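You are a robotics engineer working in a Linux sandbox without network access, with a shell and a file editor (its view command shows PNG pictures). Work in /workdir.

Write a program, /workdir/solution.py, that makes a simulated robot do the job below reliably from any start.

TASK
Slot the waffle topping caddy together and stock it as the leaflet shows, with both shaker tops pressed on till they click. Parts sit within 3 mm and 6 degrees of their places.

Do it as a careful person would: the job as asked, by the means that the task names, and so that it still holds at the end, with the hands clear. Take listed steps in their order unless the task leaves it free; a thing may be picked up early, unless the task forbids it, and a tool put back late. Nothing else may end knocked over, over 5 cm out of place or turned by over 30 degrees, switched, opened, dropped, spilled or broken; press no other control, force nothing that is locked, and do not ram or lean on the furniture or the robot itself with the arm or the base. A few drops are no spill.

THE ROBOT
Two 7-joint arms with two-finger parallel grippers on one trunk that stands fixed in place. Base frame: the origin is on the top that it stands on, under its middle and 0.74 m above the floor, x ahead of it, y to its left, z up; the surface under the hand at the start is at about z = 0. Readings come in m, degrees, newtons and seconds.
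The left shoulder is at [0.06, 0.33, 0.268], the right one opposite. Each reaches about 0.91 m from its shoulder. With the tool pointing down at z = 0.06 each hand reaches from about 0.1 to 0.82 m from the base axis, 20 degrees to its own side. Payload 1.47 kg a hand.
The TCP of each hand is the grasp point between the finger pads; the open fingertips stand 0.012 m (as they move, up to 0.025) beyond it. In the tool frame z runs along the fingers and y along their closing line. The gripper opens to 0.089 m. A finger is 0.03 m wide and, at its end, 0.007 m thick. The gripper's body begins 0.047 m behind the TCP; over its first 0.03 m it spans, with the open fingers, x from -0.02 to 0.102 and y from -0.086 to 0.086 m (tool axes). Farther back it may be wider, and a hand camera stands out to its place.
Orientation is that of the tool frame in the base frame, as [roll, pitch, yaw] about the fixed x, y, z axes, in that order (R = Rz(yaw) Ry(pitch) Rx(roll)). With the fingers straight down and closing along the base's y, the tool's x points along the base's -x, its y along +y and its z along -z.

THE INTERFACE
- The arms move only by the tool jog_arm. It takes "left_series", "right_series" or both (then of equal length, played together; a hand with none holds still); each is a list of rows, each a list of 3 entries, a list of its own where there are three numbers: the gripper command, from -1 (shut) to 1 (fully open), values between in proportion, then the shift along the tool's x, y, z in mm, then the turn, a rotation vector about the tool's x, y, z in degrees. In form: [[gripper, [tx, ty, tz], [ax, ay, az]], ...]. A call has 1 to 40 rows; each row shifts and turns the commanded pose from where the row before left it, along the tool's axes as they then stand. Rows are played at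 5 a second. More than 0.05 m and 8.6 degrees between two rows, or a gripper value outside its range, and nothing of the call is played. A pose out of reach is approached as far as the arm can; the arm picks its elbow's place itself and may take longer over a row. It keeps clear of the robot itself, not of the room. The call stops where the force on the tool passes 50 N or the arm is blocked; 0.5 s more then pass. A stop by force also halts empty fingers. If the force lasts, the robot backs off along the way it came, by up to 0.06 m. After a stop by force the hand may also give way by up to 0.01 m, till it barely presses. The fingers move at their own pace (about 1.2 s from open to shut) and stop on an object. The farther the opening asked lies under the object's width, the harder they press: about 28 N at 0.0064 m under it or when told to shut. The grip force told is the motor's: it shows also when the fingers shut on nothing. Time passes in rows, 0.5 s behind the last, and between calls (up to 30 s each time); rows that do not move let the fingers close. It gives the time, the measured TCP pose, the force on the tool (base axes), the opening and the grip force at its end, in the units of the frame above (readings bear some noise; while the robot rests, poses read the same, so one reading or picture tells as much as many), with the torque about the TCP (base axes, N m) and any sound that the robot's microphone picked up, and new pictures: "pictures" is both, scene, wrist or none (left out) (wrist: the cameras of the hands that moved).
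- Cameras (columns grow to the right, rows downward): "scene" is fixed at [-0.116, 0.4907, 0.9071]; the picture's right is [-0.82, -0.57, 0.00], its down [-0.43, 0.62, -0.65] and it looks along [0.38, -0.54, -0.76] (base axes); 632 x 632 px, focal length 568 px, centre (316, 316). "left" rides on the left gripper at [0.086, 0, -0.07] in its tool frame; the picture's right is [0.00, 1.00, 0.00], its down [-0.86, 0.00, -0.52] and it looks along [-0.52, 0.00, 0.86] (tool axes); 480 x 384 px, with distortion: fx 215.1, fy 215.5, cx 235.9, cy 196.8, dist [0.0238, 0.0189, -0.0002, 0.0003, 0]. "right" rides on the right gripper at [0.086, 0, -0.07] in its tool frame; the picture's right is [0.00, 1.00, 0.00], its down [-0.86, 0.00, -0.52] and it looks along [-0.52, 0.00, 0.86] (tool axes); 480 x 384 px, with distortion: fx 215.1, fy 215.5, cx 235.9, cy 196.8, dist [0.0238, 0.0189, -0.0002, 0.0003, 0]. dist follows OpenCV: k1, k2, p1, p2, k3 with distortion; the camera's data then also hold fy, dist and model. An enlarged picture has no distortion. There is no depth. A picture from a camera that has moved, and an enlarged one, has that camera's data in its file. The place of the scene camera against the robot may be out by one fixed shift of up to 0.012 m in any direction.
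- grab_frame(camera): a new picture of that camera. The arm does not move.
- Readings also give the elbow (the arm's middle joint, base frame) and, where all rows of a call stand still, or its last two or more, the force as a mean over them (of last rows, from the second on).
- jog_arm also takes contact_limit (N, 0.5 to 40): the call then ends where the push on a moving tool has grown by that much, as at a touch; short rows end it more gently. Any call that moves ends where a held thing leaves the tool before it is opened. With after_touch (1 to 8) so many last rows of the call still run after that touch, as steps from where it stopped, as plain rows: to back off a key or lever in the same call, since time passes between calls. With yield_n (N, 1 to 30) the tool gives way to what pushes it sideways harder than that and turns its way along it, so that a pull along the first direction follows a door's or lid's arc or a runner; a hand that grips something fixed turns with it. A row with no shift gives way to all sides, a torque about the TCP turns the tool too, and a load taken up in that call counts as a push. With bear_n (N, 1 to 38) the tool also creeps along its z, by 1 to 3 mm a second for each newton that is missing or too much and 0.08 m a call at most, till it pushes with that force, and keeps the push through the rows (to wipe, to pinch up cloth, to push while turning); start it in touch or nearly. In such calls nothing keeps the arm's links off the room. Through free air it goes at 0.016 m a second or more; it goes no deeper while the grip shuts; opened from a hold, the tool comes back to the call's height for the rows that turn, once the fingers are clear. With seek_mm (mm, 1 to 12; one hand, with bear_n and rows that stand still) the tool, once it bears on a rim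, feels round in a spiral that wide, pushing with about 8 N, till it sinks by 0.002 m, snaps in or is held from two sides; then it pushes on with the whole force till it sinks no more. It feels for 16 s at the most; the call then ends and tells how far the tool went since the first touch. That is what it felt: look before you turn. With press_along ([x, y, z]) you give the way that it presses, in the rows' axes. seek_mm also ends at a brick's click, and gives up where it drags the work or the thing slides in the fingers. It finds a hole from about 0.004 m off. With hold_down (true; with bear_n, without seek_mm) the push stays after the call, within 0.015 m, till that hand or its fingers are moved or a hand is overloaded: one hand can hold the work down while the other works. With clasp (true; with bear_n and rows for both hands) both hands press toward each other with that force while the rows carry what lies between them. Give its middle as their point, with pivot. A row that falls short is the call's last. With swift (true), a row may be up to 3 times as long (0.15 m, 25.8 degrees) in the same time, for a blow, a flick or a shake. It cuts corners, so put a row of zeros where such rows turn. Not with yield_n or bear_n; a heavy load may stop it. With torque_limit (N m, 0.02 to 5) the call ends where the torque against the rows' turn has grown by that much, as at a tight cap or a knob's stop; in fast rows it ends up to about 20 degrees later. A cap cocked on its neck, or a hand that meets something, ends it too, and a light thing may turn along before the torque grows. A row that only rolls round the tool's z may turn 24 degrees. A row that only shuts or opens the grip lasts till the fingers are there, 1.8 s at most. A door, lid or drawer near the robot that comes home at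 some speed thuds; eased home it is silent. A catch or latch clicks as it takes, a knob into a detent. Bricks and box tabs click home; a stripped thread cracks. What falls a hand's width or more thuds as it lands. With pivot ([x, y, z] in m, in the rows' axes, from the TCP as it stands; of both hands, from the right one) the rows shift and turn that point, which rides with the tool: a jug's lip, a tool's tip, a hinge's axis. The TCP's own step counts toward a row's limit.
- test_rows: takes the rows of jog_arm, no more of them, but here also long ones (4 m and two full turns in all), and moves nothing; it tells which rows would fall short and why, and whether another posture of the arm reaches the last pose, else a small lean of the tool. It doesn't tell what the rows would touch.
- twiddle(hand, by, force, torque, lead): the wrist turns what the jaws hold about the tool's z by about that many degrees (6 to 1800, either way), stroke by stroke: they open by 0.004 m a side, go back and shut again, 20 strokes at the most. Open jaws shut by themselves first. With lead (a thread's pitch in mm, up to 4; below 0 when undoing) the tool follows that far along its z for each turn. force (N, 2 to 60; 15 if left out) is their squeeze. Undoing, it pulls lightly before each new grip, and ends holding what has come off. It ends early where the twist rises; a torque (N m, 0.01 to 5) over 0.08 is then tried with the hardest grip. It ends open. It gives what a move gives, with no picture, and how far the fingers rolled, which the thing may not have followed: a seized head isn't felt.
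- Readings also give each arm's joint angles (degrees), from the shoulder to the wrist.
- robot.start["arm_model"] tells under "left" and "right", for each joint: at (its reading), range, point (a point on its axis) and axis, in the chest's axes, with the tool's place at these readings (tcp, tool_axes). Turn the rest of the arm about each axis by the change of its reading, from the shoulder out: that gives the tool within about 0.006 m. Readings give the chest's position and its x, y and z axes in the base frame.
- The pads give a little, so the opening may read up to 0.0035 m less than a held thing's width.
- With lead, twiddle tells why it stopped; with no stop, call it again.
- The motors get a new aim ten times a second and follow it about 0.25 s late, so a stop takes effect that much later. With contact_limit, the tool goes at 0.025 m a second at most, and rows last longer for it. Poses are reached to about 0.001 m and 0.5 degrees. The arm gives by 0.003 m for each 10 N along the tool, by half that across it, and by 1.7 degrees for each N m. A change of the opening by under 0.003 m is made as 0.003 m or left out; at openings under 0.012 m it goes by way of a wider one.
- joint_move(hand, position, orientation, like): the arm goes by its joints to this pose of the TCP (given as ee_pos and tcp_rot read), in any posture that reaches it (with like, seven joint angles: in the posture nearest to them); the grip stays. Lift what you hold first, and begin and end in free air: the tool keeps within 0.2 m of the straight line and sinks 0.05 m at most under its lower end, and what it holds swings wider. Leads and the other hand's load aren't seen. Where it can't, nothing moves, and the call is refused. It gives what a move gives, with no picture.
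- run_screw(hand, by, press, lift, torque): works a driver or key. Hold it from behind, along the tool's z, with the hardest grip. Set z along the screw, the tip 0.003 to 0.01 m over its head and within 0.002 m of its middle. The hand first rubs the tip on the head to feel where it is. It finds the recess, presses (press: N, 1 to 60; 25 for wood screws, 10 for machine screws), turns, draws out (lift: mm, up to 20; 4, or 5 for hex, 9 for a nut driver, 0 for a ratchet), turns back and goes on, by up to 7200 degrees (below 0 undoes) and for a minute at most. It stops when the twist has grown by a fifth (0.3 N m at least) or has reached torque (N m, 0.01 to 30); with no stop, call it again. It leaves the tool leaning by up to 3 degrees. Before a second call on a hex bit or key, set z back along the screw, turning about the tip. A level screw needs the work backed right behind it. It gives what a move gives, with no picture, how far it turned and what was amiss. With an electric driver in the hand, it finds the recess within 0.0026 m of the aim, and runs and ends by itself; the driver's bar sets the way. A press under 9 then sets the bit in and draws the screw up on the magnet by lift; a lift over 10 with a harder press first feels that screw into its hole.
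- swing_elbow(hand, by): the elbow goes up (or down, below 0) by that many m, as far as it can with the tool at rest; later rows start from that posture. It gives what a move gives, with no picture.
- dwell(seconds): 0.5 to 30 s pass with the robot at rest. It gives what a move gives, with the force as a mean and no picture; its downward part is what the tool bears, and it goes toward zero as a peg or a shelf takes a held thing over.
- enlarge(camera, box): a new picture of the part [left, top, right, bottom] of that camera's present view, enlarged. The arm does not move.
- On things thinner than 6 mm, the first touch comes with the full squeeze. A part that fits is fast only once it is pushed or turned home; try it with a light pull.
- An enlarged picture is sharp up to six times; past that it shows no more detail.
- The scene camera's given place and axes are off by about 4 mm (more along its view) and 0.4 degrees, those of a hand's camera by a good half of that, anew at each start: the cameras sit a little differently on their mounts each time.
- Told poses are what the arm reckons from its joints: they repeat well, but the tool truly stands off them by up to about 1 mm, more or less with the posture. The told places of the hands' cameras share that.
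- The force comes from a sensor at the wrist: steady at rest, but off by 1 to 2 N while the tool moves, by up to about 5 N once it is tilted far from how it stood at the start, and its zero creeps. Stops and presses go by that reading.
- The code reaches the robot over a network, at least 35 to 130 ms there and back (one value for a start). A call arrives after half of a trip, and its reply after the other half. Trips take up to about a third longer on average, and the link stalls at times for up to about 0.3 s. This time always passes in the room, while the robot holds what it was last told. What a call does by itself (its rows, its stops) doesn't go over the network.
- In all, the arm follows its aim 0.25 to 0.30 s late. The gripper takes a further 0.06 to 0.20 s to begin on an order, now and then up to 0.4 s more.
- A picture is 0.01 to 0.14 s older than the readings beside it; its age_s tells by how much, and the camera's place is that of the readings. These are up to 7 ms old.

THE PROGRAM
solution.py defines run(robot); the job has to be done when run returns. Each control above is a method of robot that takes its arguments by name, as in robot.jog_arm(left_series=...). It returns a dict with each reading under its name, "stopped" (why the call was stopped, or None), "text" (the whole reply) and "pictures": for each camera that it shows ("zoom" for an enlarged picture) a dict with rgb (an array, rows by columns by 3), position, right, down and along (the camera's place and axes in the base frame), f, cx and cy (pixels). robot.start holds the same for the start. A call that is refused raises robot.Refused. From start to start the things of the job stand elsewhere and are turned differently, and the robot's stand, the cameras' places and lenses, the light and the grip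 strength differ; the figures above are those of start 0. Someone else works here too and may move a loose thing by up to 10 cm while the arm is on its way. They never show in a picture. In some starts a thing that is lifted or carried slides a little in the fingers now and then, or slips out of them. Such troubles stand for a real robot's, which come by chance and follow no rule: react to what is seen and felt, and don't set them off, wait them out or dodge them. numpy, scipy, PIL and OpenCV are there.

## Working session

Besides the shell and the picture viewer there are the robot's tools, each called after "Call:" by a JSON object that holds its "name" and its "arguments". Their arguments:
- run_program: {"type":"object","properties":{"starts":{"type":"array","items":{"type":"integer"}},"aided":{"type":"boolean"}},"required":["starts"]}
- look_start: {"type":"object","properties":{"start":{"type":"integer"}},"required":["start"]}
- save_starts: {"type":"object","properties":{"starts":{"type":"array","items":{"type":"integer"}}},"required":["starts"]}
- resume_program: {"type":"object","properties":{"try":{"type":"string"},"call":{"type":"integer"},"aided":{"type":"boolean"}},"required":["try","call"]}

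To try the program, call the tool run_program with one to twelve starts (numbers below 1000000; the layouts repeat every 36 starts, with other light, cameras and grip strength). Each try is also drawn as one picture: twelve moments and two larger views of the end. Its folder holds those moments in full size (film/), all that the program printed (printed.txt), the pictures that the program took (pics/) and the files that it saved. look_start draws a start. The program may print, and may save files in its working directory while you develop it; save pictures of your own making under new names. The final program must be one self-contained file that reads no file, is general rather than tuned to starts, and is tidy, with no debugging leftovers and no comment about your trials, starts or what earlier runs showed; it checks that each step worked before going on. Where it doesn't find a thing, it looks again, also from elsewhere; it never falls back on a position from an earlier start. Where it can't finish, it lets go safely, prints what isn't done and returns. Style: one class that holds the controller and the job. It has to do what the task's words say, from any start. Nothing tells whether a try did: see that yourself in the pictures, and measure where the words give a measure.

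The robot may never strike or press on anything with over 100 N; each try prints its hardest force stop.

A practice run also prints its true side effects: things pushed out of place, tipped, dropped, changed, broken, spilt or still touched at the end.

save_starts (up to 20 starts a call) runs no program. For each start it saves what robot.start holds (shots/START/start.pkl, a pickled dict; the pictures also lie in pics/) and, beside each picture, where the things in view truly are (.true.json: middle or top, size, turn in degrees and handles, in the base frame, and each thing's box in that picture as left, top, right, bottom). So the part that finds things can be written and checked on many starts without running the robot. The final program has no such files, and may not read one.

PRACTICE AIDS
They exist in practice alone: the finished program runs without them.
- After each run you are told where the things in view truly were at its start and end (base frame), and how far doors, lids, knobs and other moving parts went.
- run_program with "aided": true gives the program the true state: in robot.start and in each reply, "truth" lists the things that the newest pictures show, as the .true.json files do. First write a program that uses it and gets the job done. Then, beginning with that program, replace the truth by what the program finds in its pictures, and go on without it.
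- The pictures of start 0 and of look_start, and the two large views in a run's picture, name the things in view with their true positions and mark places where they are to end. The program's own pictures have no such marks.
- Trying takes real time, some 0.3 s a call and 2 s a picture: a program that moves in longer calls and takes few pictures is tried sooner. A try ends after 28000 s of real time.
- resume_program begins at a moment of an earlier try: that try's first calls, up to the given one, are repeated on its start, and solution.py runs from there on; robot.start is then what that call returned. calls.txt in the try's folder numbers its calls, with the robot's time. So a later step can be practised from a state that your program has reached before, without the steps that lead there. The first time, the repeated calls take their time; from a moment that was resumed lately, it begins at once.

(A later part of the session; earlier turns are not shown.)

```bash
cd /workdir; cat src/50_job.py
```

```text
    # ---------------------------------------------------------------- handling

    @staticmethod
    def hover_height(thing):
        """How far over its grip the hand stands to look at a thing."""
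        return height_of(thing.kind) - GRIPS[thing.kind][2] + 25

    @staticmethod
    def sight_pose(thing, goal):
        """Where a part is held while its seat is measured."""
        return shifted(goal @ frame(10 * (thing.name in STOCK)), z={"top": 75, "sign": 40}.get(thing.kind, ENTRY[thing.kind] + 12))

    def crowded_by_board(self, thing):
        """The way from the handle board to a divider that stands so close that the knuckles don't fit between."""
        board = self.things["board"]
        if thing.kind == "divider" and not (board.placed or fallen(board.pose) or fallen(thing.pose)):
            offset = carried(inverse(thing.pose), board.pose[:3, 3])
            if abs(offset[1]) < 75 and abs(offset[0]) < 100:
                return -np.sign(offset[1]) * thing.pose[:3, 1]
        return None

    def approach(self, thing, option):
        """The tool's poses for taking a thing: where it looks, the way near, the way down to the grip and the way out."""
        pick, away = thing.pose @ frame(yaw=option.spin) @ option.grasp, self.crowded_by_board(thing)
        if fallen(thing.pose):
            look = pick @ frame(z=-self.hover_height(thing))
            return SimpleNamespace(look=look, near=[look @ frame(z=15)], down=[pick], out=[look])
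        look = shifted(pick, z=self.hover_height(thing))
        if away is None:
            return SimpleNamespace(look=look, near=[shifted(look, z=-15)], down=[pick], out=[shifted(pick, z=12 + 2 * thing.pose[2, 3])])

        # Next to the handle board the tool comes tilted away from it, so that a knuckle passes the handle's bar.
        def tilted(angle, about):
            return frame(*about) @ turn(*np.cross((0, 0, 1), away) * angle) @ frame(*-about) @ pick

        steep, held = tilted(12, carried(pick, (0, 0, tip_reach(6))) + (0, 0, 8)), tilted(4, thing.pose[:3, 3])
        drawn = held @ frame(z=-20)
        return SimpleNamespace(look=shifted(look, z=70), near=[shifted(steep, *away * side + (0, 0, up)) for side, up in ((12, 80), (12, 22), (0, 21))],
                               down=[shifted(steep, z=5), held], out=[drawn, shifted(drawn, *away * 14 + (0, 0, 12)), shifted(pick, *away * 24 + (0, 0, 45))])

    def choose(self, thing, goals, hands):
        """Brings the hand that can best take a thing to one of its goals over the thing, and returns how it will do so."""
        options = self.options(thing, goals, hands)
        for hand in dict.fromkeys(option.hand for option in options):
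            own, failures = [option for option in options if option.hand == hand], []
            self.use(hand)
            self.overlook(hand, thing.pose, np.clip(self.polar(hand, self.approach(thing, own[0]).look)[2], -120, 120))
            for option in own:
                if (option.spin, option.index) in failures or len(failures) > 60:
                    continue
                self.opening[hand], poses = option.opening, self.approach(thing, option)
                there = self.way_to(hand, poses.look)
                taking = [*there, *poses.near, *poses.down, *poses.out]
                over = self.sight_pose(thing, option.goal) @ option.grasp
                onward = self.route(hand, taking[-1], over, self.loaded_points(thing.kind, option.grasp, option.width), self.prisms((thing.name,)))
                if self.reaches(hand, [*taking, *onward, option.goal @ option.grasp]):
                    self.set_fingers(hand, option.opening)
                    self.go(hand, there)
                    return option
                failures.append(None if self.reaches(hand, taking) else (option.spin, option.index))
        return None

    def confirm(self, hand, thing, play):
        """Makes sure that a thing still stands within some play of where it was last seen."""
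        before = thing.pose
        thing.lost = not self.locate(hand, thing)
        if thing.lost or apart(thing.pose, before) > play:
            raise RuntimeError(f"the {thing.name} has moved")

    def grip(self, thing, option):
        """Shuts the fingers on a thing, coming from the place to look at it."""
        hand = option.hand
        self.confirm(hand, thing, 8)
        self.wait(1.5)
        self.confirm(hand, thing, 2.5)
        thing.tried.append((hand, option.index))
        poses = self.approach(thing, option)
        self.go(hand, [*poses.near[:-1], shifted(poses.near[-1], z=4)], 15)
        self.settle(hand, poses.near[-1], np.array([0, 0, tip_reach(option.opening)]), min((option.opening - option.width) / 8, 0.8))
        self.move(hand, poses.down, 2 if fallen(thing.pose) else 5, contact_limit=5)
        if norm(self.tool(hand)[:3, 3] - poses.down[-1][:3, 3]) > (2 if self.reading["stopped"] else 3):
            self.move(hand, poses.near[::-1], 8)
            thing.lost = fallen(thing.pose)
            raise RuntimeError(f"the {hand} hand can't get to the {thing.name}")
        self.set_fingers(hand, 0)
        if abs(self.gap(hand) - option.width + 1) > 3.2:
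            thing.lost = True
            raise RuntimeError(f"the {hand} hand missed the {thing.name}")
        x, _, z = (inverse(self.tool(hand)) @ thing.pose - inverse(option.grasp))[:3, 3]
        thing.pose = self.tool(hand) @ frame(x, 0, z) @ inverse(option.grasp)
        thing.placed, thing.held, thing.origin, self.load[hand] = False, option, thing.pose, thing
        # A squeezed thing looks displaced; by how much is seen while it still stands.
        seen = self.see_load(hand) if thing.kind in ROUND else None
        thing.distortion = np.eye(4) if seen is None else inverse(thing.pose) @ seen
        return poses.out

    def take(self, thing, goals, hands):
        """Picks a thing up so that it can be set at one of its goals, and returns how; None if no arm can do both."""
        option = self.choose(thing, goals, hands)
        if option:
            self.go(option.hand, self.grip(thing, option), 7)
        return option

    def release(self, hand):
        """Opens a hand a little and takes it off its load, backwards first if one finger is under the load."""
        thing, self.load[hand] = self.load[hand], None
        if thing.kind == "top" and lies_low(self.aim[hand]):
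            # Drawn backwards on its edge, a top turns in the fingers until it will tip onto its rim.
            self.move(hand, [shifted(self.aim[hand], *-12 * self.aim[hand][:2, 2], -5)], 1, contact_limit=14)
        self.set_fingers(hand, min(thing.held.width + (5.5 if thing.kind in ROUND else 9), thing.held.opening))
        back = self.aim[hand] @ frame(z=-25 * (abs(self.aim[hand][2, 1]) > 0.5))
        self.go(hand, [back, shifted(back, z=self.hover_height(thing))], 8)

    def set_down(self, hand, spots):
        """Puts what a hand holds on the table, at the first of some spots that it can reach."""
        thing = self.load[hand]
        grasp = inverse(thing.pose) @ self.tool(hand)
        for spot in spots:
            way = self.way_to(hand, shifted(spot, z=14) @ grasp)
            room = self.clearance(carried(spot @ grasp, self.hand_points(thing.held.opening)), self.prisms((thing.name,)))
            if (room > 3 or len(spots) == 1) and self.reaches(hand, way + [spot @ grasp]):
                self.carry(hand, way[-1])
                self.lower(hand, 45, 1, 4)
                thing.pose, thing.lost = spot, fallen(spot)
                return self.release(hand)
        raise RuntimeError(f"there is no room to set the {thing.name} down")

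    def let_go(self):
        """Empties the hand that is in use, gently, and takes it up."""
        hand = self.hand
        thing = self.load[hand]
        if thing:
            grasp = inverse(thing.pose) @ self.tool(hand)
            spots = self.free_spots(thing, [thing.held.goal if fallen(thing.held.goal) else frame()])
            spots = [spot for spot in spots if np.isfinite(self.strain(hand, spot @ grasp)) and apart(spot, thing.pose) > 15]
            with suppress(RuntimeError):
                self.set_down(hand, sorted(spots, key=lambda spot: self.strain(hand, spot @ grasp) + apart(spot, thing.pose) / 30))
        if self.load[hand] and fallen(thing.origin):
            with suppress(RuntimeError):
                self.set_down(hand, [thing.origin])
        if self.load[hand]:
            with suppress(RuntimeError):
                self.lower(hand, 300, 5, 4)
            thing.lost, self.load[hand] = True, None
        if self.opening[hand] == 0:
            self.set_fingers(hand, self.gap(hand) + 8)
        self.move(hand, [at_height(self.aim[hand], max(self.aim[hand][2, 3], 200))], 10)

    # --------------------------------------------------------------------- job

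    def seats(self, thing):
        """What a part goes into, and the poses in the frame of that in which the part is in its place."""
        if thing.name in DIVIDERS:
            return self.things["base"], [frame(GROOVE_X * DIVIDERS[thing.name], 0, FLOOR, yaw) for yaw in (90, -90)]
        if thing.name in STOCK:
            _, _, column, row = STOCK[thing.name]
            return self.things["base"], [frame(column * CELL_X, row * CELL_Y, FLOOR, 90 * row)]
        if thing.name in TOPS:
            return self.things[TOPS[thing.name]], [frame(z=TOP_SEAT, yaw=yaw) for yaw in (0, 30, -30)]
        if thing.name == "sign":
            return self.things["board"], [frame(z=SIGN_SEAT, yaw=yaw) for yaw in (0, 180)]
        return self.things["base"], [frame(z=FLOOR, yaw=yaw) for yaw in (0, 180)]

    def sight(self, hand, thing, anchor, seat):
        """Holds a part over its seat and measures both; returns the seat's pose and how the part is held."""
        base = self.things["base"]
        for _ in range(3):
            grasp = inverse(thing.pose) @ self.tool(hand)
            self.carry(hand, self.sight_pose(thing, anchor.pose @ seat) @ grasp)
            grasp, before = self.measure_grasp(hand), base.pose
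            if not self.locate(hand, base, 5, 2):
                base.lost = True
                self.search(base)
            elif apart(base.pose, before) < 4 and anchor is base:
                return base.pose @ seat, grasp
            elif apart(base.pose, before) < 4:
                play = (3, 3, 0, 0, 0, 0) if anchor.kind in ROUND else (0, 1.5, 0, 1, 0, 1)
                pose, quality = self.refine([self.look_at(hand, anchor)], anchor, play, anchor.pose)
                return (pose if quality >= GOOD_FIT[anchor.kind] else anchor.pose) @ seat, grasp
        raise RuntimeError("the base doesn't stay in its place")

    def insert(self, hand, thing, anchor, seat):
        """Lowers a held part into its seat, feeling for the way in with light taps."""
        entry = ENTRY[thing.kind]
        for x, y in TAPS[:6 * len(thing.tried)]:
            goal, grasp = self.sight(hand, thing, anchor, seat)

            def height():
                return (self.tool(hand) @ inverse(grasp))[2, 3] - goal[2, 3]

            self.settle(hand, shifted(goal @ frame(x, y), z=entry + 4) @ grasp, inverse(grasp)[:3, 3])
            if self.lower(hand, 12 if thing.kind == "board" else 8.5, 1, 3):
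                if height() < 12 or self.lower(hand, height() - 5, 3, 8):
                    if thing.name in STOCK:
                        drift = (self.tool(hand) @ inverse(grasp) - goal)[:2, 3]
                        self.move(hand, [shifted(self.aim[hand], *-drift, -1)], 1, contact_limit=5)
                    self.lower(hand, height() + 4, 1, 5)
                if height() < 3.5:
                    return
            self.lift(hand, entry + 8 - height(), 5)
        raise RuntimeError(f"the {thing.name} doesn't go in")

    def press(self, top):
        """Presses a shaker top with the shut fingertips, harder and harder until it clicks."""
        hand = self.hand
        self.set_fingers(hand, 0)
        poses = [frame(*top.pose[:2, 3], FLOOR + TOP_SEAT + height_of("top") + tip_reach(0), yaw) @ pointing_down(0) for yaw in range(0, 360, 15)]
        poses.sort(key=lambda pose: self.strain(hand, pose) + norm(rotation_vector(inverse(pose) @ self.aim[hand])) / 100)
        ways = (self.way_to(hand, shifted(pose, z=10)) for pose in poses[:8])
        way = next((way for way in ways if self.reaches(hand, way + [shifted(way[-1], z=-20)])), None)
        if way is None:
            raise RuntimeError(f"the {top.name} is out of reach for pressing")
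        self.go(hand, way)
        self.lower(hand, 16, 1.5, 4)
        clicked = False
        for force in (10, 16, 22, 28, 33, 38):
            self.move(hand, [self.aim[hand]] * 5, bear_n=force)
            clicked = any("snap" in line or "click" in line for line in self.reading["text"].split("\n") if line.startswith("heard"))
            if clicked:
                break
        self.aim[hand] = self.tool(hand)
        self.lift(hand, 50)
        if not clicked:
            raise RuntimeError(f"the {top.name} didn't click")

    def set_aside(self, thing):
        """Sets a part where there is room round it, and tells whether a hand could take it."""
        for attitudes in self.attitudes(thing):
            option = self.take(thing, self.free_spots(thing, attitudes), HANDS)
            if option:
                self.set_down(option.hand, [option.goal])
                return True
        return False

    def free(self, thing):
        """Makes a part that has fallen or is hard to get at easier to take: it is set aside, or its neighbour is, or it is dragged."""
        if thing.kind == "divider" and abs(thing.pose[2, 3] - REST_FLOOR) < 1 and not fallen(thing.pose):
            return self.slide_rest(thing)
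        middle = frame(*middle_of(thing.kind, thing.pose))
        if self.set_aside(thing) or not fallen(thing.pose) or self.in_caddy(middle):
            return
        for other in sorted(self.things.values(), key=lambda other: apart(other.pose, middle)):
            loose = other.kind in (*ROUND, "sign") and not (other.placed or other.lost or fallen(other.pose))
            if loose and apart(other.pose, middle) < 85 and self.attempt(other, self.set_aside):
                return
        self.drag(thing)

    def ways_clear(self, thing):
        """The shifts over the table that a fallen thing can make without pushing anything, first those that give it most room."""
        prisms, body = self.prisms((thing.name,)), carried(thing.pose, self.edges(thing.kind)[::2, 0])
        least, middle = min(self.clearance(body, prisms), 3) - 2.5, middle_of(thing.kind, thing.pose)[None]

        def room(shift):
            beside, above = self.separation(middle + shift, prisms)
            for_hand = min(np.min(beside + np.clip(above, -120, 0) / 2), self.column_room(middle + shift)[0] - 80)
            return min(for_hand, 2 * self.separation(body + shift, prisms)[0].min(), self.table_room(body + shift).min() - 20) - norm(shift) / 20

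        first = bearing(thing.pose[:, 2])
        shifts = [frame(yaw=first + yaw)[:3, 0] * length for yaw in range(0, 360, 15) for length in (20, 40, 60, 90, 120)]
        shifts = [shift for shift in shifts if min(self.clearance(body + shift * part / 12, prisms) for part in range(13)) > least]
        return sorted(shifts, key=room, reverse=True)

    def drag(self, thing):
        """Draws a fallen part away from what hems it in, with the fingertips pressed on its back."""
        back, prisms = carried(thing.pose, self.body_points(thing.kind))[:, 2].max(), self.prisms((thing.name,))
        waist = carried(thing.pose, (0, 0, PRISMS[thing.kind][0][-1] / 2))
        over = frame(*waist[:2], back + tip_reach(DRAG_GAP) - 3, bearing(thing.pose[:, 2]))
        rolls = thing.kind in ROUND and slant(thing.pose) < 135
        places = product((0, -22, 22), (0, 180)) if rolls else product([0], range(0, 360, 45))
        poses = [over @ frame(x, 0, 0, yaw) @ pointing_down(0) for x, yaw in places]
        choices = sorted((choice for choice in product(HANDS, poses) if self.strain(*choice) < 20), key=lambda choice: self.strain(*choice))
        points = self.hand_points(DRAG_GAP)
        for shift, (hand, pose) in product(self.ways_clear(thing), choices):
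            swept = np.vstack([carried(pose, points) + shift * part / 8 for part in range(9)])
            if self.clearance(swept, prisms) < 1 or self.column_room(swept).min() < 0 or self.strain(hand, shifted(pose, *shift)) > 20:
                continue
            self.use(hand)
            self.overlook(hand, thing.pose, np.clip(self.polar(hand, pose)[2], -120, 120))
            self.set_fingers(hand, DRAG_GAP)
            way = self.way_to(hand, shifted(pose, z=11))
            if self.reaches(hand, [*way, pose, shifted(pose, *shift)]):
                self.go(hand, way)
                thing.pose, thing.lost = shifted(thing.pose, *shift), True
                self.lower(hand, back + 6, 2, 3)
                self.move(hand, [shifted(self.aim[hand], *shift)], 3.1, bear_n=5)
                self.aim[hand] = self.tool(hand)
                return self.lift(hand, 40, 5)

    def slide_rest(self, divider):
        """Draws the rest a little away from the robot by the handle board that stands in it."""
        board = self.things["board"]
        away = min((divider.pose[:2, 3] - axis for axis, _ in self.columns()), key=norm)
        shift = frame(*away / norm(away) * self.rest_play)
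        option = self.rest_play and self.choose(board, [shift @ board.pose @ frame(yaw=yaw) for yaw in (0, 180)], self.calibrated)
        if option:
            self.grip(board, option)
            self.rest_play = 0
            for thing in (self.things[name] for name in ("rest", *DIVIDERS)):
                thing.pose = thing.pose if thing.placed else shift @ thing.pose
            self.go(option.hand, [shift @ self.aim[option.hand]], 2)
            self.release(option.hand)

    def make_room(self):
        """Frees the parts that would be hard to get at when their turn comes, with the caddy grown up beside them."""
        parts = [self.things[name] for name in STEPS]
        poses, hemmed_in = [thing.pose for thing in parts], []
        for thing in parts:
            anchor, seats = self.seats(thing)
            options = self.options(thing, [anchor.pose @ seat for seat in seats], self.calibrated)
            if not options or options[0].cost > 18:
                hemmed_in.append(thing)
            thing.pose = anchor.pose @ seats[0]
        for thing, pose in zip(parts, poses):
            thing.pose = pose
        for thing in hemmed_in:
            self.attempt(thing, self.free)

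    def bring(self, thing):
        """Takes a part from where it stands and puts it in its place."""
        anchor, seats = self.seats(thing)
        option = not fallen(thing.pose) and self.take(thing, [anchor.pose @ seat for seat in seats], self.calibrated)
        if not option:
            self.free(thing)
            raise RuntimeError(f"the {thing.name} couldn't be brought to its place in one go")
        seat = inverse(anchor.pose) @ option.goal
        self.insert(option.hand, thing, anchor, seat)
        thing.pose, thing.placed = anchor.pose @ seat, True
        self.release(option.hand)

    def peer_down(self, hand, thing):
        """Takes a hand's camera straight over a part of the caddy, if it gets there."""
        for twist in (0, 45, -45, 90, -90):
            pose = frame(yaw=bearing(self.aim[hand][:, 0]) + twist) @ pointing_down(-15)
            pose = shifted(pose, *at_height(thing.pose, 305)[:3, 3] - (pose @ self.mount[hand])[:3, 3])
            way = self.way_to(hand, pose)
            if self.column_room(carried(pose, self.envelope(hand))).min() > 10 and self.reaches(hand, way):
                return self.go(hand, way)

    def check(self, thing):
        """Makes sure by sight that a part sits in its place."""
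        base = self.things["base"]
        seat = inverse(base.pose) @ thing.pose
        loose = thing.name in (*STOCK, "sign")
        tolerance = min(1.9 + 0.2 * len(thing.tried) + 0.4 * thing.jolted, 2.6) if loose else 4
        for from_above in (thing.jolted, True):
            if from_above:
                self.peer_down(self.hand, thing)
            self.locate(self.hand, base, 4, 1.5)
            thing.pose = base.pose @ seat
            seen = self.locate(self.hand, thing, 1 if thing.colour == "wood" else 5, 2)
            if seen and apart(thing.pose, base.pose @ seat) < tolerance:
                thing.pose, thing.jolted = base.pose @ seat, False
                return
        thing.placed, thing.lost = False, not seen
        raise RuntimeError(f"the {thing.name} isn't in its place")

    def fit(self, thing):
        """Does one step of the leaflet."""
        if not thing.placed:
            self.bring(thing)
        self.check(thing)
        if thing.name in TOPS:
            self.press(thing)

    def attempt(self, thing, action):
        """Does something with a part, and tries again where it goes wrong."""
        for _ in range(15):
            try:
                if thing.lost:
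                    self.recover(thing)
                return action(thing)
            except RuntimeError as trouble:
                print(f"Trying again, as {trouble}.")
                self.let_go()
        raise RuntimeError(f"all attempts with the {thing.name} failed")

    def work(self):
        """Does the job, or as much of it as can be done."""
        remaining = list(STEPS)
        try:
            self.take_stock()
            self.make_room()
            for name in STEPS:
                self.attempt(self.things[name], self.fit)
                if name in TOPS:
                    del self.things[name]
                    self.things[TOPS[name]].kind = "capped"
                    self.attempt(self.things[TOPS[name]], self.fit)
                for thing in map(self.things.get, STOCK):
                    if thing.jolted:
                        self.attempt(thing, self.fit)
                remaining.remove(name)
        except (RuntimeError, self.robot.Refused) as trouble:
            print(f"Stopped, as {trouble}. Not done: {', '.join(remaining)}.")
        for hand in HANDS:
            with suppress(RuntimeError):
                self.park(hand)


def run(robot):
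    CaddyJob(robot).work()
```

```bash
cd /workdir; cat src/10_motion.py src/20_plan.py
```

```text
    # ------------------------------------------------------------------ moving

    def tool(self, hand):
        """The pose of the TCP as last read."""
        pose = frame(*1000 * np.array(self.reading[hand + "_ee_pos"]))
        pose[:3, :3] = Rotation.from_euler("xyz", self.reading[hand + "_tcp_rot"], degrees=True).as_matrix()
        return pose

    def gap(self, hand):
        return 1000 * self.reading[hand + "_finger_gap"]

    def rows(self, hand, way, stride):
        """Rows that lead from the hand's aim through the poses of a way, none longer than stride."""
        grip = float(np.clip(2 * self.opening[hand] / FULL_GAP - 1, -1, 1))
        poses = subdivided([self.aim[hand], *way], stride)
        steps = [inverse(one) @ other for one, other in zip(poses, poses[1:])]
        return [[grip, step[:3, 3].tolist(), rotation_vector(step).tolist()] for step in steps]

    def move(self, hand, way, stride=40.0, **options):
        """Moves through the poses of a way and tells whether the move ran to its end."""
        before = self.tool(hand)
        rows = self.rows(hand, way, stride)
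        for first in range(0, len(rows), 40):
            self.reading = self.robot.jog_arm(**{hand + "_series": rows[first:first + 40]}, pictures="none", **options)
            if self.reading["stopped"]:
                break
        # Rows add to the pose last commanded, which isn't told: it is reckoned, and drawn towards the readings.
        error = inverse(way[-1]) @ self.tool(hand)
        shift, spin = error[:3, 3], rotation_vector(error)
        if self.reading["stopped"] or norm(shift) > 2.5 or norm(spin) > 1.2:
            self.aim[hand] = self.tool(hand)
        else:
            self.aim[hand] = way[-1] @ frame(*shift / 3) @ turn(*spin / 3)
        return self.follow_load(hand, before)

    def follow_load(self, hand, before):
        """Takes a hand's load along from the tool's pose before a move, and tells whether the move ran to its end."""
        thing = self.load[hand]
        if thing:
            thing.pose = self.tool(hand) @ inverse(before) @ thing.pose
            if "left the tool" in (self.reading["stopped"] or "") or self.gap(hand) < thing.held.width - 4.5:
                thing.lost, self.load[hand] = True, None
                raise RuntimeError(f"the {thing.name} slipped out of the {hand} hand")
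        return not self.reading["stopped"]

    def go(self, hand, way, stride=40.0):
        """Moves through free air and makes sure of the arrival."""
        for _ in range(3):
            if not self.move(hand, way + way[-1:], stride):
                raise RuntimeError(f"the {hand} arm was stopped ({self.reading['stopped']})")
            way = way[-1:]
            error = inverse(way[0]) @ self.tool(hand)
            if norm(error[:3, 3]) < 2 and norm(rotation_vector(error)) < 0.8:
                return
            if norm(self.reading[hand + "_contact_force"]) > 14:
                raise RuntimeError(f"the {hand} hand has met something")
        if norm(error[:3, 3]) > 8:
            raise RuntimeError(f"the {hand} arm fell short")

    def settle(self, hand, pose, point, tolerance=0.3):
        """Brings a point of the tool frame exactly over its place, always from the same side as the joints stick."""
        aim = pose
        for _ in range(5):
            self.go(hand, [shifted(aim, 2.5, 2.5, 6), shifted(aim, z=4), aim], 8)
            error = inverse(self.tool(hand)) @ pose
            miss = carried(pose, point) - carried(self.tool(hand), point)
            spin = rotation_vector(error)
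            if norm(miss[:2]) < tolerance and abs(spin[2]) < tolerance:
                return
            aim = shifted(self.aim[hand], *miss) @ frame(*point) @ turn(*spin) @ frame(*-point)

    def lower(self, hand, depth, stride, limit):
        """Goes straight down until it touches with that force, and tells whether it met nothing."""
        return self.move(hand, [shifted(self.aim[hand], z=-depth)], stride, contact_limit=limit)

    def lift(self, hand, height, stride=10.0):
        self.go(hand, [shifted(self.aim[hand], z=height)], stride)

    def set_fingers(self, hand, opening):
        self.opening[hand] = opening
        self.move(hand, [self.aim[hand]])

    def reaches(self, hand, way):
        """Whether the arm can follow a way from where it stands."""
        try:
            reply = self.robot.test_rows(**{hand + "_series": self.rows(hand, way[:-1:len(way) // 36 + 1] + way[-1:], 1000)})
        except self.robot.Refused:
            return False
        return "every row is in reach" in reply["text"]

    def polar(self, hand, pose):
        """Bearing and distance of a tool pose from the shoulder, and the tool's yaw against that bearing."""
        offset = pose[:2, 3] - self.shoulder[hand][:2]
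        return bearing(offset), norm(offset), wrapped(bearing(pose[:, 0]) - bearing(offset))

    def around_shoulder(self, hand, azimuth, radius, height, twist=0.0):
        x, y, _ = self.shoulder[hand]
        return frame(x, y, height, azimuth) @ frame(radius, 0, 0, twist)

    def arc(self, hand, start, end):
        """A way between two poses that swings round the shoulder and keeps the wrist within its range."""
        first, last = (np.r_[self.polar(hand, pose), pose[2, 3]] for pose in (start, end))
        count = int(np.max(np.abs(last - first) / (15, 150, 45, 300))) + 1
        way = []
        for part in np.arange(1, count) / count:
            azimuth, radius, twist, height = first + part * (last - first)
            way.append(self.around_shoulder(hand, azimuth, radius, height, twist) @ tilt_between(start, end, part))
        return way + [end]

    def rise(self, hand):
        """Takes a hand straight up as far as the robot's shoulders let it, then out from them and up to where it can fly."""
        if self.aim[hand][2, 3] < 225:
            self.move(hand, [at_height(self.aim[hand], 230)], 20)
        if self.aim[hand][2, 3] < FLIGHT_HEIGHT - 80:
            out = self.eased(self.aim[hand])
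            azimuth, radius, twist = self.polar(hand, out)
            self.move(hand, [out, self.eased(self.around_shoulder(hand, azimuth, min(radius, 580), FLIGHT_HEIGHT - 40, twist) @ tilt_of(out))])
        if self.aim[hand][2, 3] < 225:
            raise RuntimeError(f"the {hand} hand can't rise")

    def fly(self, hand, pose):
        """Takes a hand to a pose high over the table, if it is empty or will lie low with the elbow up over the line to it."""
        self.rise(hand)
        (azimuth, _, twist), (first_azimuth, _, first_twist) = self.polar(hand, pose), self.polar(hand, self.aim[hand])
        if abs(azimuth - first_azimuth) > 105:
            halfway = self.around_shoulder(hand, (azimuth + first_azimuth) / 2, 400, FLIGHT_HEIGHT, (twist + first_twist) / 2)
            if not self.fly(hand, halfway @ pointing_down(0)):
                return False
        roll = np.degrees(np.arcsin(pose[2, 0])) * np.sin(np.radians(twist)) * lies_low(pose)
        like = [MIRROR[hand] * azimuth, -20 + abs(roll) / 3, 0, 115, MIRROR[hand] * roll, 75, -MIRROR[hand] * np.clip(twist + roll / 2, -170, 170)]
        angles, before = Rotation.from_matrix(pose[:3, :3]).as_euler("xyz", degrees=True), self.tool(hand)
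        if not self.load[hand] or lies_low(pose):
            with suppress(self.robot.Refused):
                self.reading = self.robot.joint_move(hand=hand, position=(pose[:3, 3] / 1000).tolist(),
                                                     orientation=angles.tolist(), like=[float(a) for a in like])
                self.aim[hand] = self.tool(hand)
                return self.follow_load(hand, before)
        way = self.arc(hand, self.aim[hand], pose) + [pose]
        return self.reaches(hand, way) and self.move(hand, way)

    def park(self, hand):
        """Swings an arm out to its own side, away from the work."""
        pose = self.around_shoulder(hand, -115 * MIRROR[hand], 450, 420) @ pointing_down(0)
        if apart(pose, self.tool(hand)) > 20 and not self.fly(hand, pose):
            raise RuntimeError(f"the {hand} arm doesn't get out of the way")

    def use(self, hand):
        """Makes room for an arm."""
        self.park(HANDS[1 - HANDS.index(hand)])
        self.hand = hand

    def wait(self, seconds):
        self.reading = self.robot.dwell(seconds=seconds)

    # ---------------------------------------------------------------- planning

    @staticmethod
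    def gripper_parts(gap):
        """Points that fill the fingers, their knuckles and the gripper's housing, in the tool frame."""
        tip, inner, elbow = tip_reach(gap), gap / 2, 53 + 0.39 * gap
        finger = np.vstack([box_points((-15, 15), (inner, inner + 7), (tip - 38, tip), 9),
                            box_points((-8.5, 8.5), (inner + 7, inner + 13), (tip - 38, tip - 9), 9)])
        knuckle = np.vstack([box_points((-7, 7), (50, elbow), (-52, -41), 9),
                             *(np.linspace((x, inner + 13, tip - 38), (x, elbow, -41), 7) for x in (-8, 8))])
        return [finger, knuckle, finger * (1, -1, 1), knuckle * (1, -1, 1), edged_box((-20, 28), (-50, 50), (-77, -46))]

    def hand_points(self, gap):
        """Points that fill the gripper, its camera, the hump on its back and the wrist, in the tool frame."""
        rims = {z: np.radians(np.arange(0, 360, 20 if z < -80 else 8)) for z in range(-80, -300, -26)}
        wrist = [np.c_[45 * np.cos(rim), 45 * np.sin(rim), np.full(len(rim), z)] for z, rim in rims.items()]
        camera, hump = edged_box((28, 102), (-25, 25), (-95, -50)), edged_box((-57, -45), (-20, 20), (-130, -83))
        return np.vstack([*self.gripper_parts(gap), camera, hump, *wrist])

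    @staticmethod
    @lru_cache
    def body_points(kind):
        """Points over the underside of a thing and the tops of its prisms, in its own frame."""
        layers = []
        for _, _, length, width, rounding, height in [(*PRISMS[kind][0][:5], 0), *PRISMS[kind]]:
            points = box_points((-length - rounding, length + rounding), (-width - rounding, width + rounding), (0, 0), 14)
            layers.append(points / (np.maximum(norm(points, axis=1, keepdims=True) / rounding, 1) if rounding else 1) + (0, 0, height))
        return np.vstack(layers)

    def prisms(self, without=(), near=None):
        """The prisms of the things that stand about: x, y, cos, sin, half length, half width, rounding, top."""
        table = []
        for thing in self.things.values():
            if thing.name not in without and not thing.lost and (near is None or norm(thing.pose[:2, 3] - near[0][:2]) < near[1]):
                pose, shapes = thing.pose, PRISMS[thing.kind]
                if fallen(pose):
                    points = carried(pose, self.body_points(thing.kind))
                    middle, size, yaw = cv2.minAreaRect(points[:, :2].astype(np.float32))
                    pose, shapes = frame(*middle, 0, yaw), [(0, 0, size[0] / 2, size[1] / 2, 0, points[:, 2].max())]
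                yaw = np.radians(bearing(pose[:, 0]))
                for x, y, length, width, rounding, height in shapes:
                    x, y, top = carried(pose, (x, y, height))
                    table.append((x, y, np.cos(yaw), np.sin(yaw), length, width, rounding, top))
        return np.reshape(table, (-1, 8))

    @staticmethod
    def separation(points, prisms):
        """For each point and prism, how far the point lies beside the prism and how far above it."""
        x, y, cos, sin, length, width, rounding, top = prisms.T
        dx, dy = points[:, :1] - x, points[:, 1:2] - y
        along, across = np.abs(cos * dx + sin * dy) - length, np.abs(cos * dy - sin * dx) - width
        beside = np.hypot(np.maximum(along, 0), np.maximum(across, 0)) + np.minimum(np.maximum(along, across), 0)
        return beside - rounding, points[:, 2:] - top

    def relief(self, spots, prisms, far, near):
        """The height of the prisms at spots of the table, which fades between two distances from them."""
        beside, above = self.separation(spots, prisms)
        return np.max(-above * ramp(beside, far, near), 1, initial=0)

    def clearance(self, points, prisms):
        beside, above = self.separation(points, prisms)
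        return np.min(np.maximum(beside, above))

    def columns(self):
        """The robot's shoulders and its mast, which leans back, as upright axes with the distance that a hand has to keep."""
        return [(self.shoulder[hand][:2], 80) for hand in HANDS] + [((x, 0), 45) for x in (0, -60, -120)]

    def column_room(self, points):
        return np.min([norm(points[:, :2] - axis, axis=1) - margin for axis, margin in self.columns()], 0)

    def table_room(self, points):
        """How far points lie from the table's edges and from things that have no part in the job."""
        cells = np.rint((points[:, :2] - WORK_AREA[0]) / MAP_STEP).astype(int)
        columns, rows = np.clip(cells, 0, np.array(self.bare_table.shape[::-1]) - 1).T
        return self.bare_table[rows, columns]

    def eased(self, pose):
        """A tool pose moved out from the robot's columns to the nearest place where the hand can turn freely."""
        shifts = np.mgrid[0:201:10, -200:201:10].reshape(2, -1).T
        free = self.column_room(pose[:2, 3] + shifts) > 140
        return shifted(pose, *shifts[np.argmin(norm(shifts, axis=1) + 1000 * ~free)])

    def heights_needed(self, poses, points, prisms, margin):
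        """How high each of some tool poses has to be for points of the tool frame to clear the table by a margin and all prisms by two."""
        heights = []
        for pose in poses:
            swept = carried(at_height(pose, 0), points)
            beside, above = self.separation(swept, prisms)
            heights.append(margin - np.min(above[beside < margin] - margin, initial=swept[:, 2].min()))
        return np.array(heights)

    def route(self, hand, start, end, points, prisms):
        """A way from one pose to another that rises as far as points of the tool frame need to pass over all prisms."""
        def across(first, last):
            if apart(first, last) < 40 and norm(rotation_vector(inverse(first) @ last)) < 10:
                return [first, last]
            return [first, self.eased(first), *self.arc(hand, self.eased(first), self.eased(last)), last]

        level = across(at_height(start, 0), at_height(end, 0))
        safe = self.heights_needed(subdivided(level, 20), points, prisms, 18 if len(level) > 2 else 2).max()
        if min(slant(start), slant(end)) < 140:
            safe = max(safe, 260)
        return across(*(at_height(pose, max(safe, pose[2, 3])) for pose in (start, end))) + [end]

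    def harm_map(self, hand, end, places, yaws):
        """For each yaw of the tool and each place, the harm that it would do if the load fell there."""
        thing, spots, shape = self.load[hand], places.reshape(-1, 3), places.shape[:2]
        prisms = self.prisms((thing.name,))
        relief = self.relief(spots, prisms, 26, 6) + 1000 * (self.column_room(spots) < 15) + 120 * (self.table_room(spots) == 0)
        room = np.minimum(self.separation(spots, prisms)[0].min(1), self.table_room(spots) - 30)
        offset = (spots - self.shoulder[hand])[:, :2]
        harm = (1 if thing.kind in ROUND else 8) + 12 * ramp(room, 60, 24) + 20 * ramp(np.abs(norm(offset, axis=1) - 440), 250, 320)
        harms = []
        for yaw in yaws:
            swept = self.envelope(hand) @ (frame(yaw=yaw) @ tilt_of(end))[:3, :3].T
            swept = swept[np.argsort(swept[:, 2])]
            cells, lowest = np.unique(np.rint(swept[:, :2] / WAY_STEP).astype(int), axis=0, return_index=True)
            fall = np.max([np.roll(relief.reshape(shape), -cell, (0, 1)) - z for cell, z in zip(cells, swept[lowest, 2] - swept[0, 2])], 0)
            harms.append(fall / 8 + (harm + 300 * ramp(np.abs(wrapped(yaw - bearing(offset.T))), 150, 175)).reshape(shape))
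        return np.array(harms)

    def low_way(self, hand, end):
        """A way that keeps a load low and over bare table, where a fall does least harm."""
        start = self.aim[hand]
        ends = np.array([(bearing(pose[:, 0]) % 360, *pose[:2, 3]) for pose in (start, end)])
        low, high, step = np.r_[0, ends.min(0)[1:] - 260], ends.max(0) + 260, (15, WAY_STEP, WAY_STEP)
        places = np.moveaxis(np.mgrid[low[1]:high[1]:WAY_STEP, low[2]:high[2]:WAY_STEP, 0:1], 0, -1)[:, :, 0]
        cells = cheapest_path(self.harm_map(hand, end, places, range(0, 360, 15)), *np.rint((ends - low) / step).astype(int))
        track = np.vstack([ends[0], ends[0], low + cells[1:-1] * step, ends[1], ends[1]])
        track[:, 0] = np.unwrap(track[:, 0], period=360)
        for _ in range(4):
            track[1:-1] = (track[:-2] + 2 * track[1:-1] + track[2:]) / 4
        poses = [frame(x, y, 0, yaw) @ tilt_between(start, end, index / (len(track) - 1)) for index, (yaw, x, y) in enumerate(track)]
        needed = self.heights_needed(poses, self.envelope(hand), self.prisms((self.load[hand].name,)), 12)
        steps = np.abs(np.arange(len(poses)) - np.arange(len(poses))[:, None])
        way = [at_height(pose, z) for pose, z in zip(poses, np.max(needed - 16 * np.maximum(steps - 2, 0), 1))]
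        return [way[0], *way[:-1:2], way[-1], end]

    def hoist(self, hand, pose):
        """Takes a load to a pose over all that stands between; a tool that will lie low comes down with the elbow raised."""
        if lies_low(pose):
            self.overlook(hand, pose, self.polar(hand, pose)[2])
            self.fly(hand, at_height(pose, FLIGHT_HEIGHT - 100))
            with suppress(self.robot.Refused):
                self.reading = self.robot.swing_elbow(hand=hand, by=0.3)
            if pose[2, 3] < 110 and abs(self.reading[hand + "_joint angles"][-1]) < 90:
                raise RuntimeError(f"the {hand} wrist would hang under the tool")
        self.go(hand, self.way_to(hand, pose), 12 if lies_low(pose) else 35)

    def carry(self, hand, pose):
        """Takes a load to a pose, and makes sure that it hasn't slid in the fingers before it passes near or over anything."""
        way = apart(pose, self.aim[hand]) > 40 and min(slant(pose), slant(self.aim[hand])) > 140 and self.low_way(hand, pose)
        if not way or not self.reaches(hand, way):
            return self.hoist(hand, pose)
        thing = self.load[hand]
        body, prisms = carried(inverse(self.tool(hand)) @ thing.pose, self.body_points(thing.kind)), self.prisms((thing.name,))
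        room = [self.separation(carried(step, body), prisms)[0].min() for step in way]
        stops = [0]
        for index in range(3, len(way)):
            comes_near = index > stops[-1] + 5 and 4 <= min(room[index - 1:index + 3]) and room[index] < 40
            if comes_near or room[index] < 4 <= room[index - 1]:
                stops.append(index)
        for first, last in zip(stops, [*stops[1:], None]):
            if first and norm((self.measure_grasp(hand) - thing.held.grasp)[:3, 3]) > 11:
                raise RuntimeError(f"the {thing.name} has slid in the {hand} hand")
            self.go(hand, way[first:last], 35)

    def envelope(self, hand):
        """The points of a hand and of what it holds, in the tool frame."""
        thing = self.load[hand]
        if thing:
            return self.loaded_points(thing.kind, inverse(thing.pose) @ self.tool(hand), thing.held.width)
        return self.hand_points(self.opening[hand])

    def loaded_points(self, kind, grasp, width):
        return np.vstack([self.hand_points(width), carried(inverse(grasp), self.body_points(kind))])

    def way_to(self, hand, pose):
        held = (self.load[hand].name,) if self.load[hand] else ()
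        return self.route(hand, self.aim[hand], pose, self.envelope(hand), self.prisms(held))

    def strain(self, hand, pose):
        """A cost for how near a tool pose lies to the limits of the arm; a tool that lies low needs bare table under it."""
        if lies_low(pose) and self.table_room(np.linspace(pose[:3, 3], carried(pose, WRIST), 10)).min() < 60:
            return np.inf
        wrist = carried(pose, WRIST) - self.shoulder[hand]
        stretch = np.hypot(norm(wrist[:2]) - 76, wrist[2])
        _, radius, twist = self.polar(hand, pose)
        camera = norm(carried(pose, (102, 0, -70))[:2] - self.shoulder[hand][:2])
        outward = pose[:2, 2] @ wrist[:2] / norm(wrist[:2])
        forearm = self.shoulder[hand][2] + wrist[2] + 100 * min(outward, 0)
        if not 100 < stretch < 655 or camera < 85 or outward > 0.55 or forearm < 62:
            return np.inf
        excess = [(170 - stretch) / 20, (stretch - 560) / 30, (abs(twist) - 125) / 25, (170 - camera) / 40]
        return np.sum(np.maximum(excess, 0) ** 2) + abs(twist) / 400 + radius / 1000

    def in_caddy(self, pose):
        return np.all(np.abs(carried(inverse(self.things["base"].pose), pose[:3, 3])[:2]) < (100, 64))

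    def opening_for(self, thing):
        width, opening, _ = GRIPS[thing.kind]
        if self.crowded_by_board(thing) is not None:
            return width + 9
        return width + 6 if self.in_caddy(thing.pose) else opening

    def grasps(self, thing):
        """The ways to hold a thing: the tool's pose in its frame, its width there and the opening on the way to it."""
        width, _, tips = GRIPS[thing.kind]
        for lean in (0, 10, 20, 30, -10, -20):
            corner = 12 * abs(np.sin(np.radians(lean))) * (thing.kind in ROUND)
            yield frame(z=tips + corner) @ pointing_down(lean) @ frame(z=-tip_reach(width)), width, self.opening_for(thing)
        for kinds, width, opening, depth, leans, grips in SIDE_GRIPS:
            for lean, (x, z, spin) in product(leans, grips) if fallen(thing.pose) and thing.kind in kinds else ():
                yield frame(x, 0, z) @ turn(*spin) @ pointing_down(lean) @ frame(z=depth - tip_reach(width)), width, opening

    def options(self, thing, goals, hands):
        """Ways to take a thing and to set it at one of its goals, the best first."""
        beside_board = ("board",) if self.crowded_by_board(thing) is not None else ()
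        prisms = self.prisms(without=(thing.name, *beside_board))
        spins = range(0, 360, 15) if thing.kind in ROUND else (0, 180)

        def crowding(pose, hand_points, least):
            points = carried(pose, hand_points)
            room = min(self.clearance(points, prisms), points[:, 2].min() + 1 + fallen(thing.pose))
            free = self.column_room(points).min()
            if room <= least or free <= 0 or slant(pose) < 140 and self.clearance(carried(pose, [WRIST]), prisms) < 100:
                return np.inf
            return 40 / (room - least + 1) + 20 / (free + 5)

        found = []
        for index, (grasp, width, opening) in enumerate(self.grasps(thing)):
            open_hand, shut_hand = self.hand_points(opening), self.hand_points(width + 5)
            if fallen(thing.pose):
                open_hand = np.vstack([open_hand, open_hand - (0, 0, self.hover_height(thing))])
            picks = [(spin, thing.pose @ frame(yaw=spin) @ grasp) for spin in spins]
            picks = [(spin, pick) for spin, pick in picks if slant(pick) > 125]
            ends = [(hand, goal, self.strain(hand, goal @ grasp)) for hand in hands for goal in goals if picks]
            ends = [(hand, goal, end + crowding(goal @ grasp, shut_hand, -1) / 4) for hand, goal, end in ends if np.isfinite(end)]
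            for spin, pick in picks:
                cost = crowding(pick, open_hand, -3 if self.in_caddy(thing.pose) else 1) + (180 - slant(pick)) / (3 if beside_board else 6)
                starts = {hand: cost + self.strain(hand, pick) + 0.4 * (hand != self.hand) + thing.tried.count((hand, index)) ** 3 for hand in hands}
                found += [SimpleNamespace(cost=starts[hand] + end, hand=hand, spin=spin, index=index, grasp=grasp, width=width, opening=opening, goal=goal)
                          for hand, goal, end in ends if np.isfinite(starts[hand] + end)]
        return sorted(found, key=lambda option: option.cost)

    def attitudes(self, thing):
        """How a thing is best set down, and failing that: as it lies, with either of two sides up.

        A thing that is upside down can't be stood up in one go: a top is set on its edge, other things come to lie.
        """
        def resting(pose):
            return shifted(pose, z=-carried(pose, self.edges(thing.kind)[:, 0])[:, 2].min())

        if slant(thing.pose) < 135:
            yield [frame()]
        elif thing.kind in ROUND:
            yield [resting(turn(0, 71 if thing.kind == "top" else 90, 0))]
        if slant(thing.pose) > 45:
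            level = levelled(thing.kind, thing.pose @ frame(yaw=bearing(-thing.pose[2]))) if thing.kind in ROUND else turn(90, 0, 0)
            yield [resting(level @ frame(yaw=yaw)) for yaw in (0, 180)]

    def free_spots(self, thing, attitudes):
        """Poses on the bare table near the caddy in which a thing has room round it."""
        spots = map_places(self.bare_table.shape, WORK_AREA)[::5, ::5].reshape(-1, 3)
        prisms, found = self.prisms((thing.name,)), []
        from_base, from_thing = (norm(spots - pose[:3, 3], axis=1) for pose in (self.things["base"].pose, thing.pose))
        for yaw in range(0, 360, 30):
            along = [spots + frame(yaw=yaw)[:3, 0] * PRISMS[thing.kind][0][2] * part for part in np.linspace(-1, 1, 5)]
            room = np.min([np.minimum(self.separation(places, prisms)[0].min(1), self.table_room(places)) for places in along], 0)
            cost = from_base + from_thing / 2 + 5 * np.maximum(100 - room, 0) + 3 * np.maximum(190 - self.column_room(spots), 0)
            cost[(room < 45) | (from_base < 150)] = np.inf
            if fallen(attitudes[0]):
                cost[(room < 90) | (self.column_room(spots) < 150) | (self.column_room(spots) > 480)] = np.inf
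            for _ in range(30 if fallen(thing.pose) else 8):
                if np.isfinite(cost.min()):
                    found += [frame(*spots[cost.argmin()], yaw) @ centred(thing.kind, attitude) for attitude in attitudes]
                    cost[norm(spots - spots[cost.argmin()], axis=1) < 70] = np.inf
        return found
```

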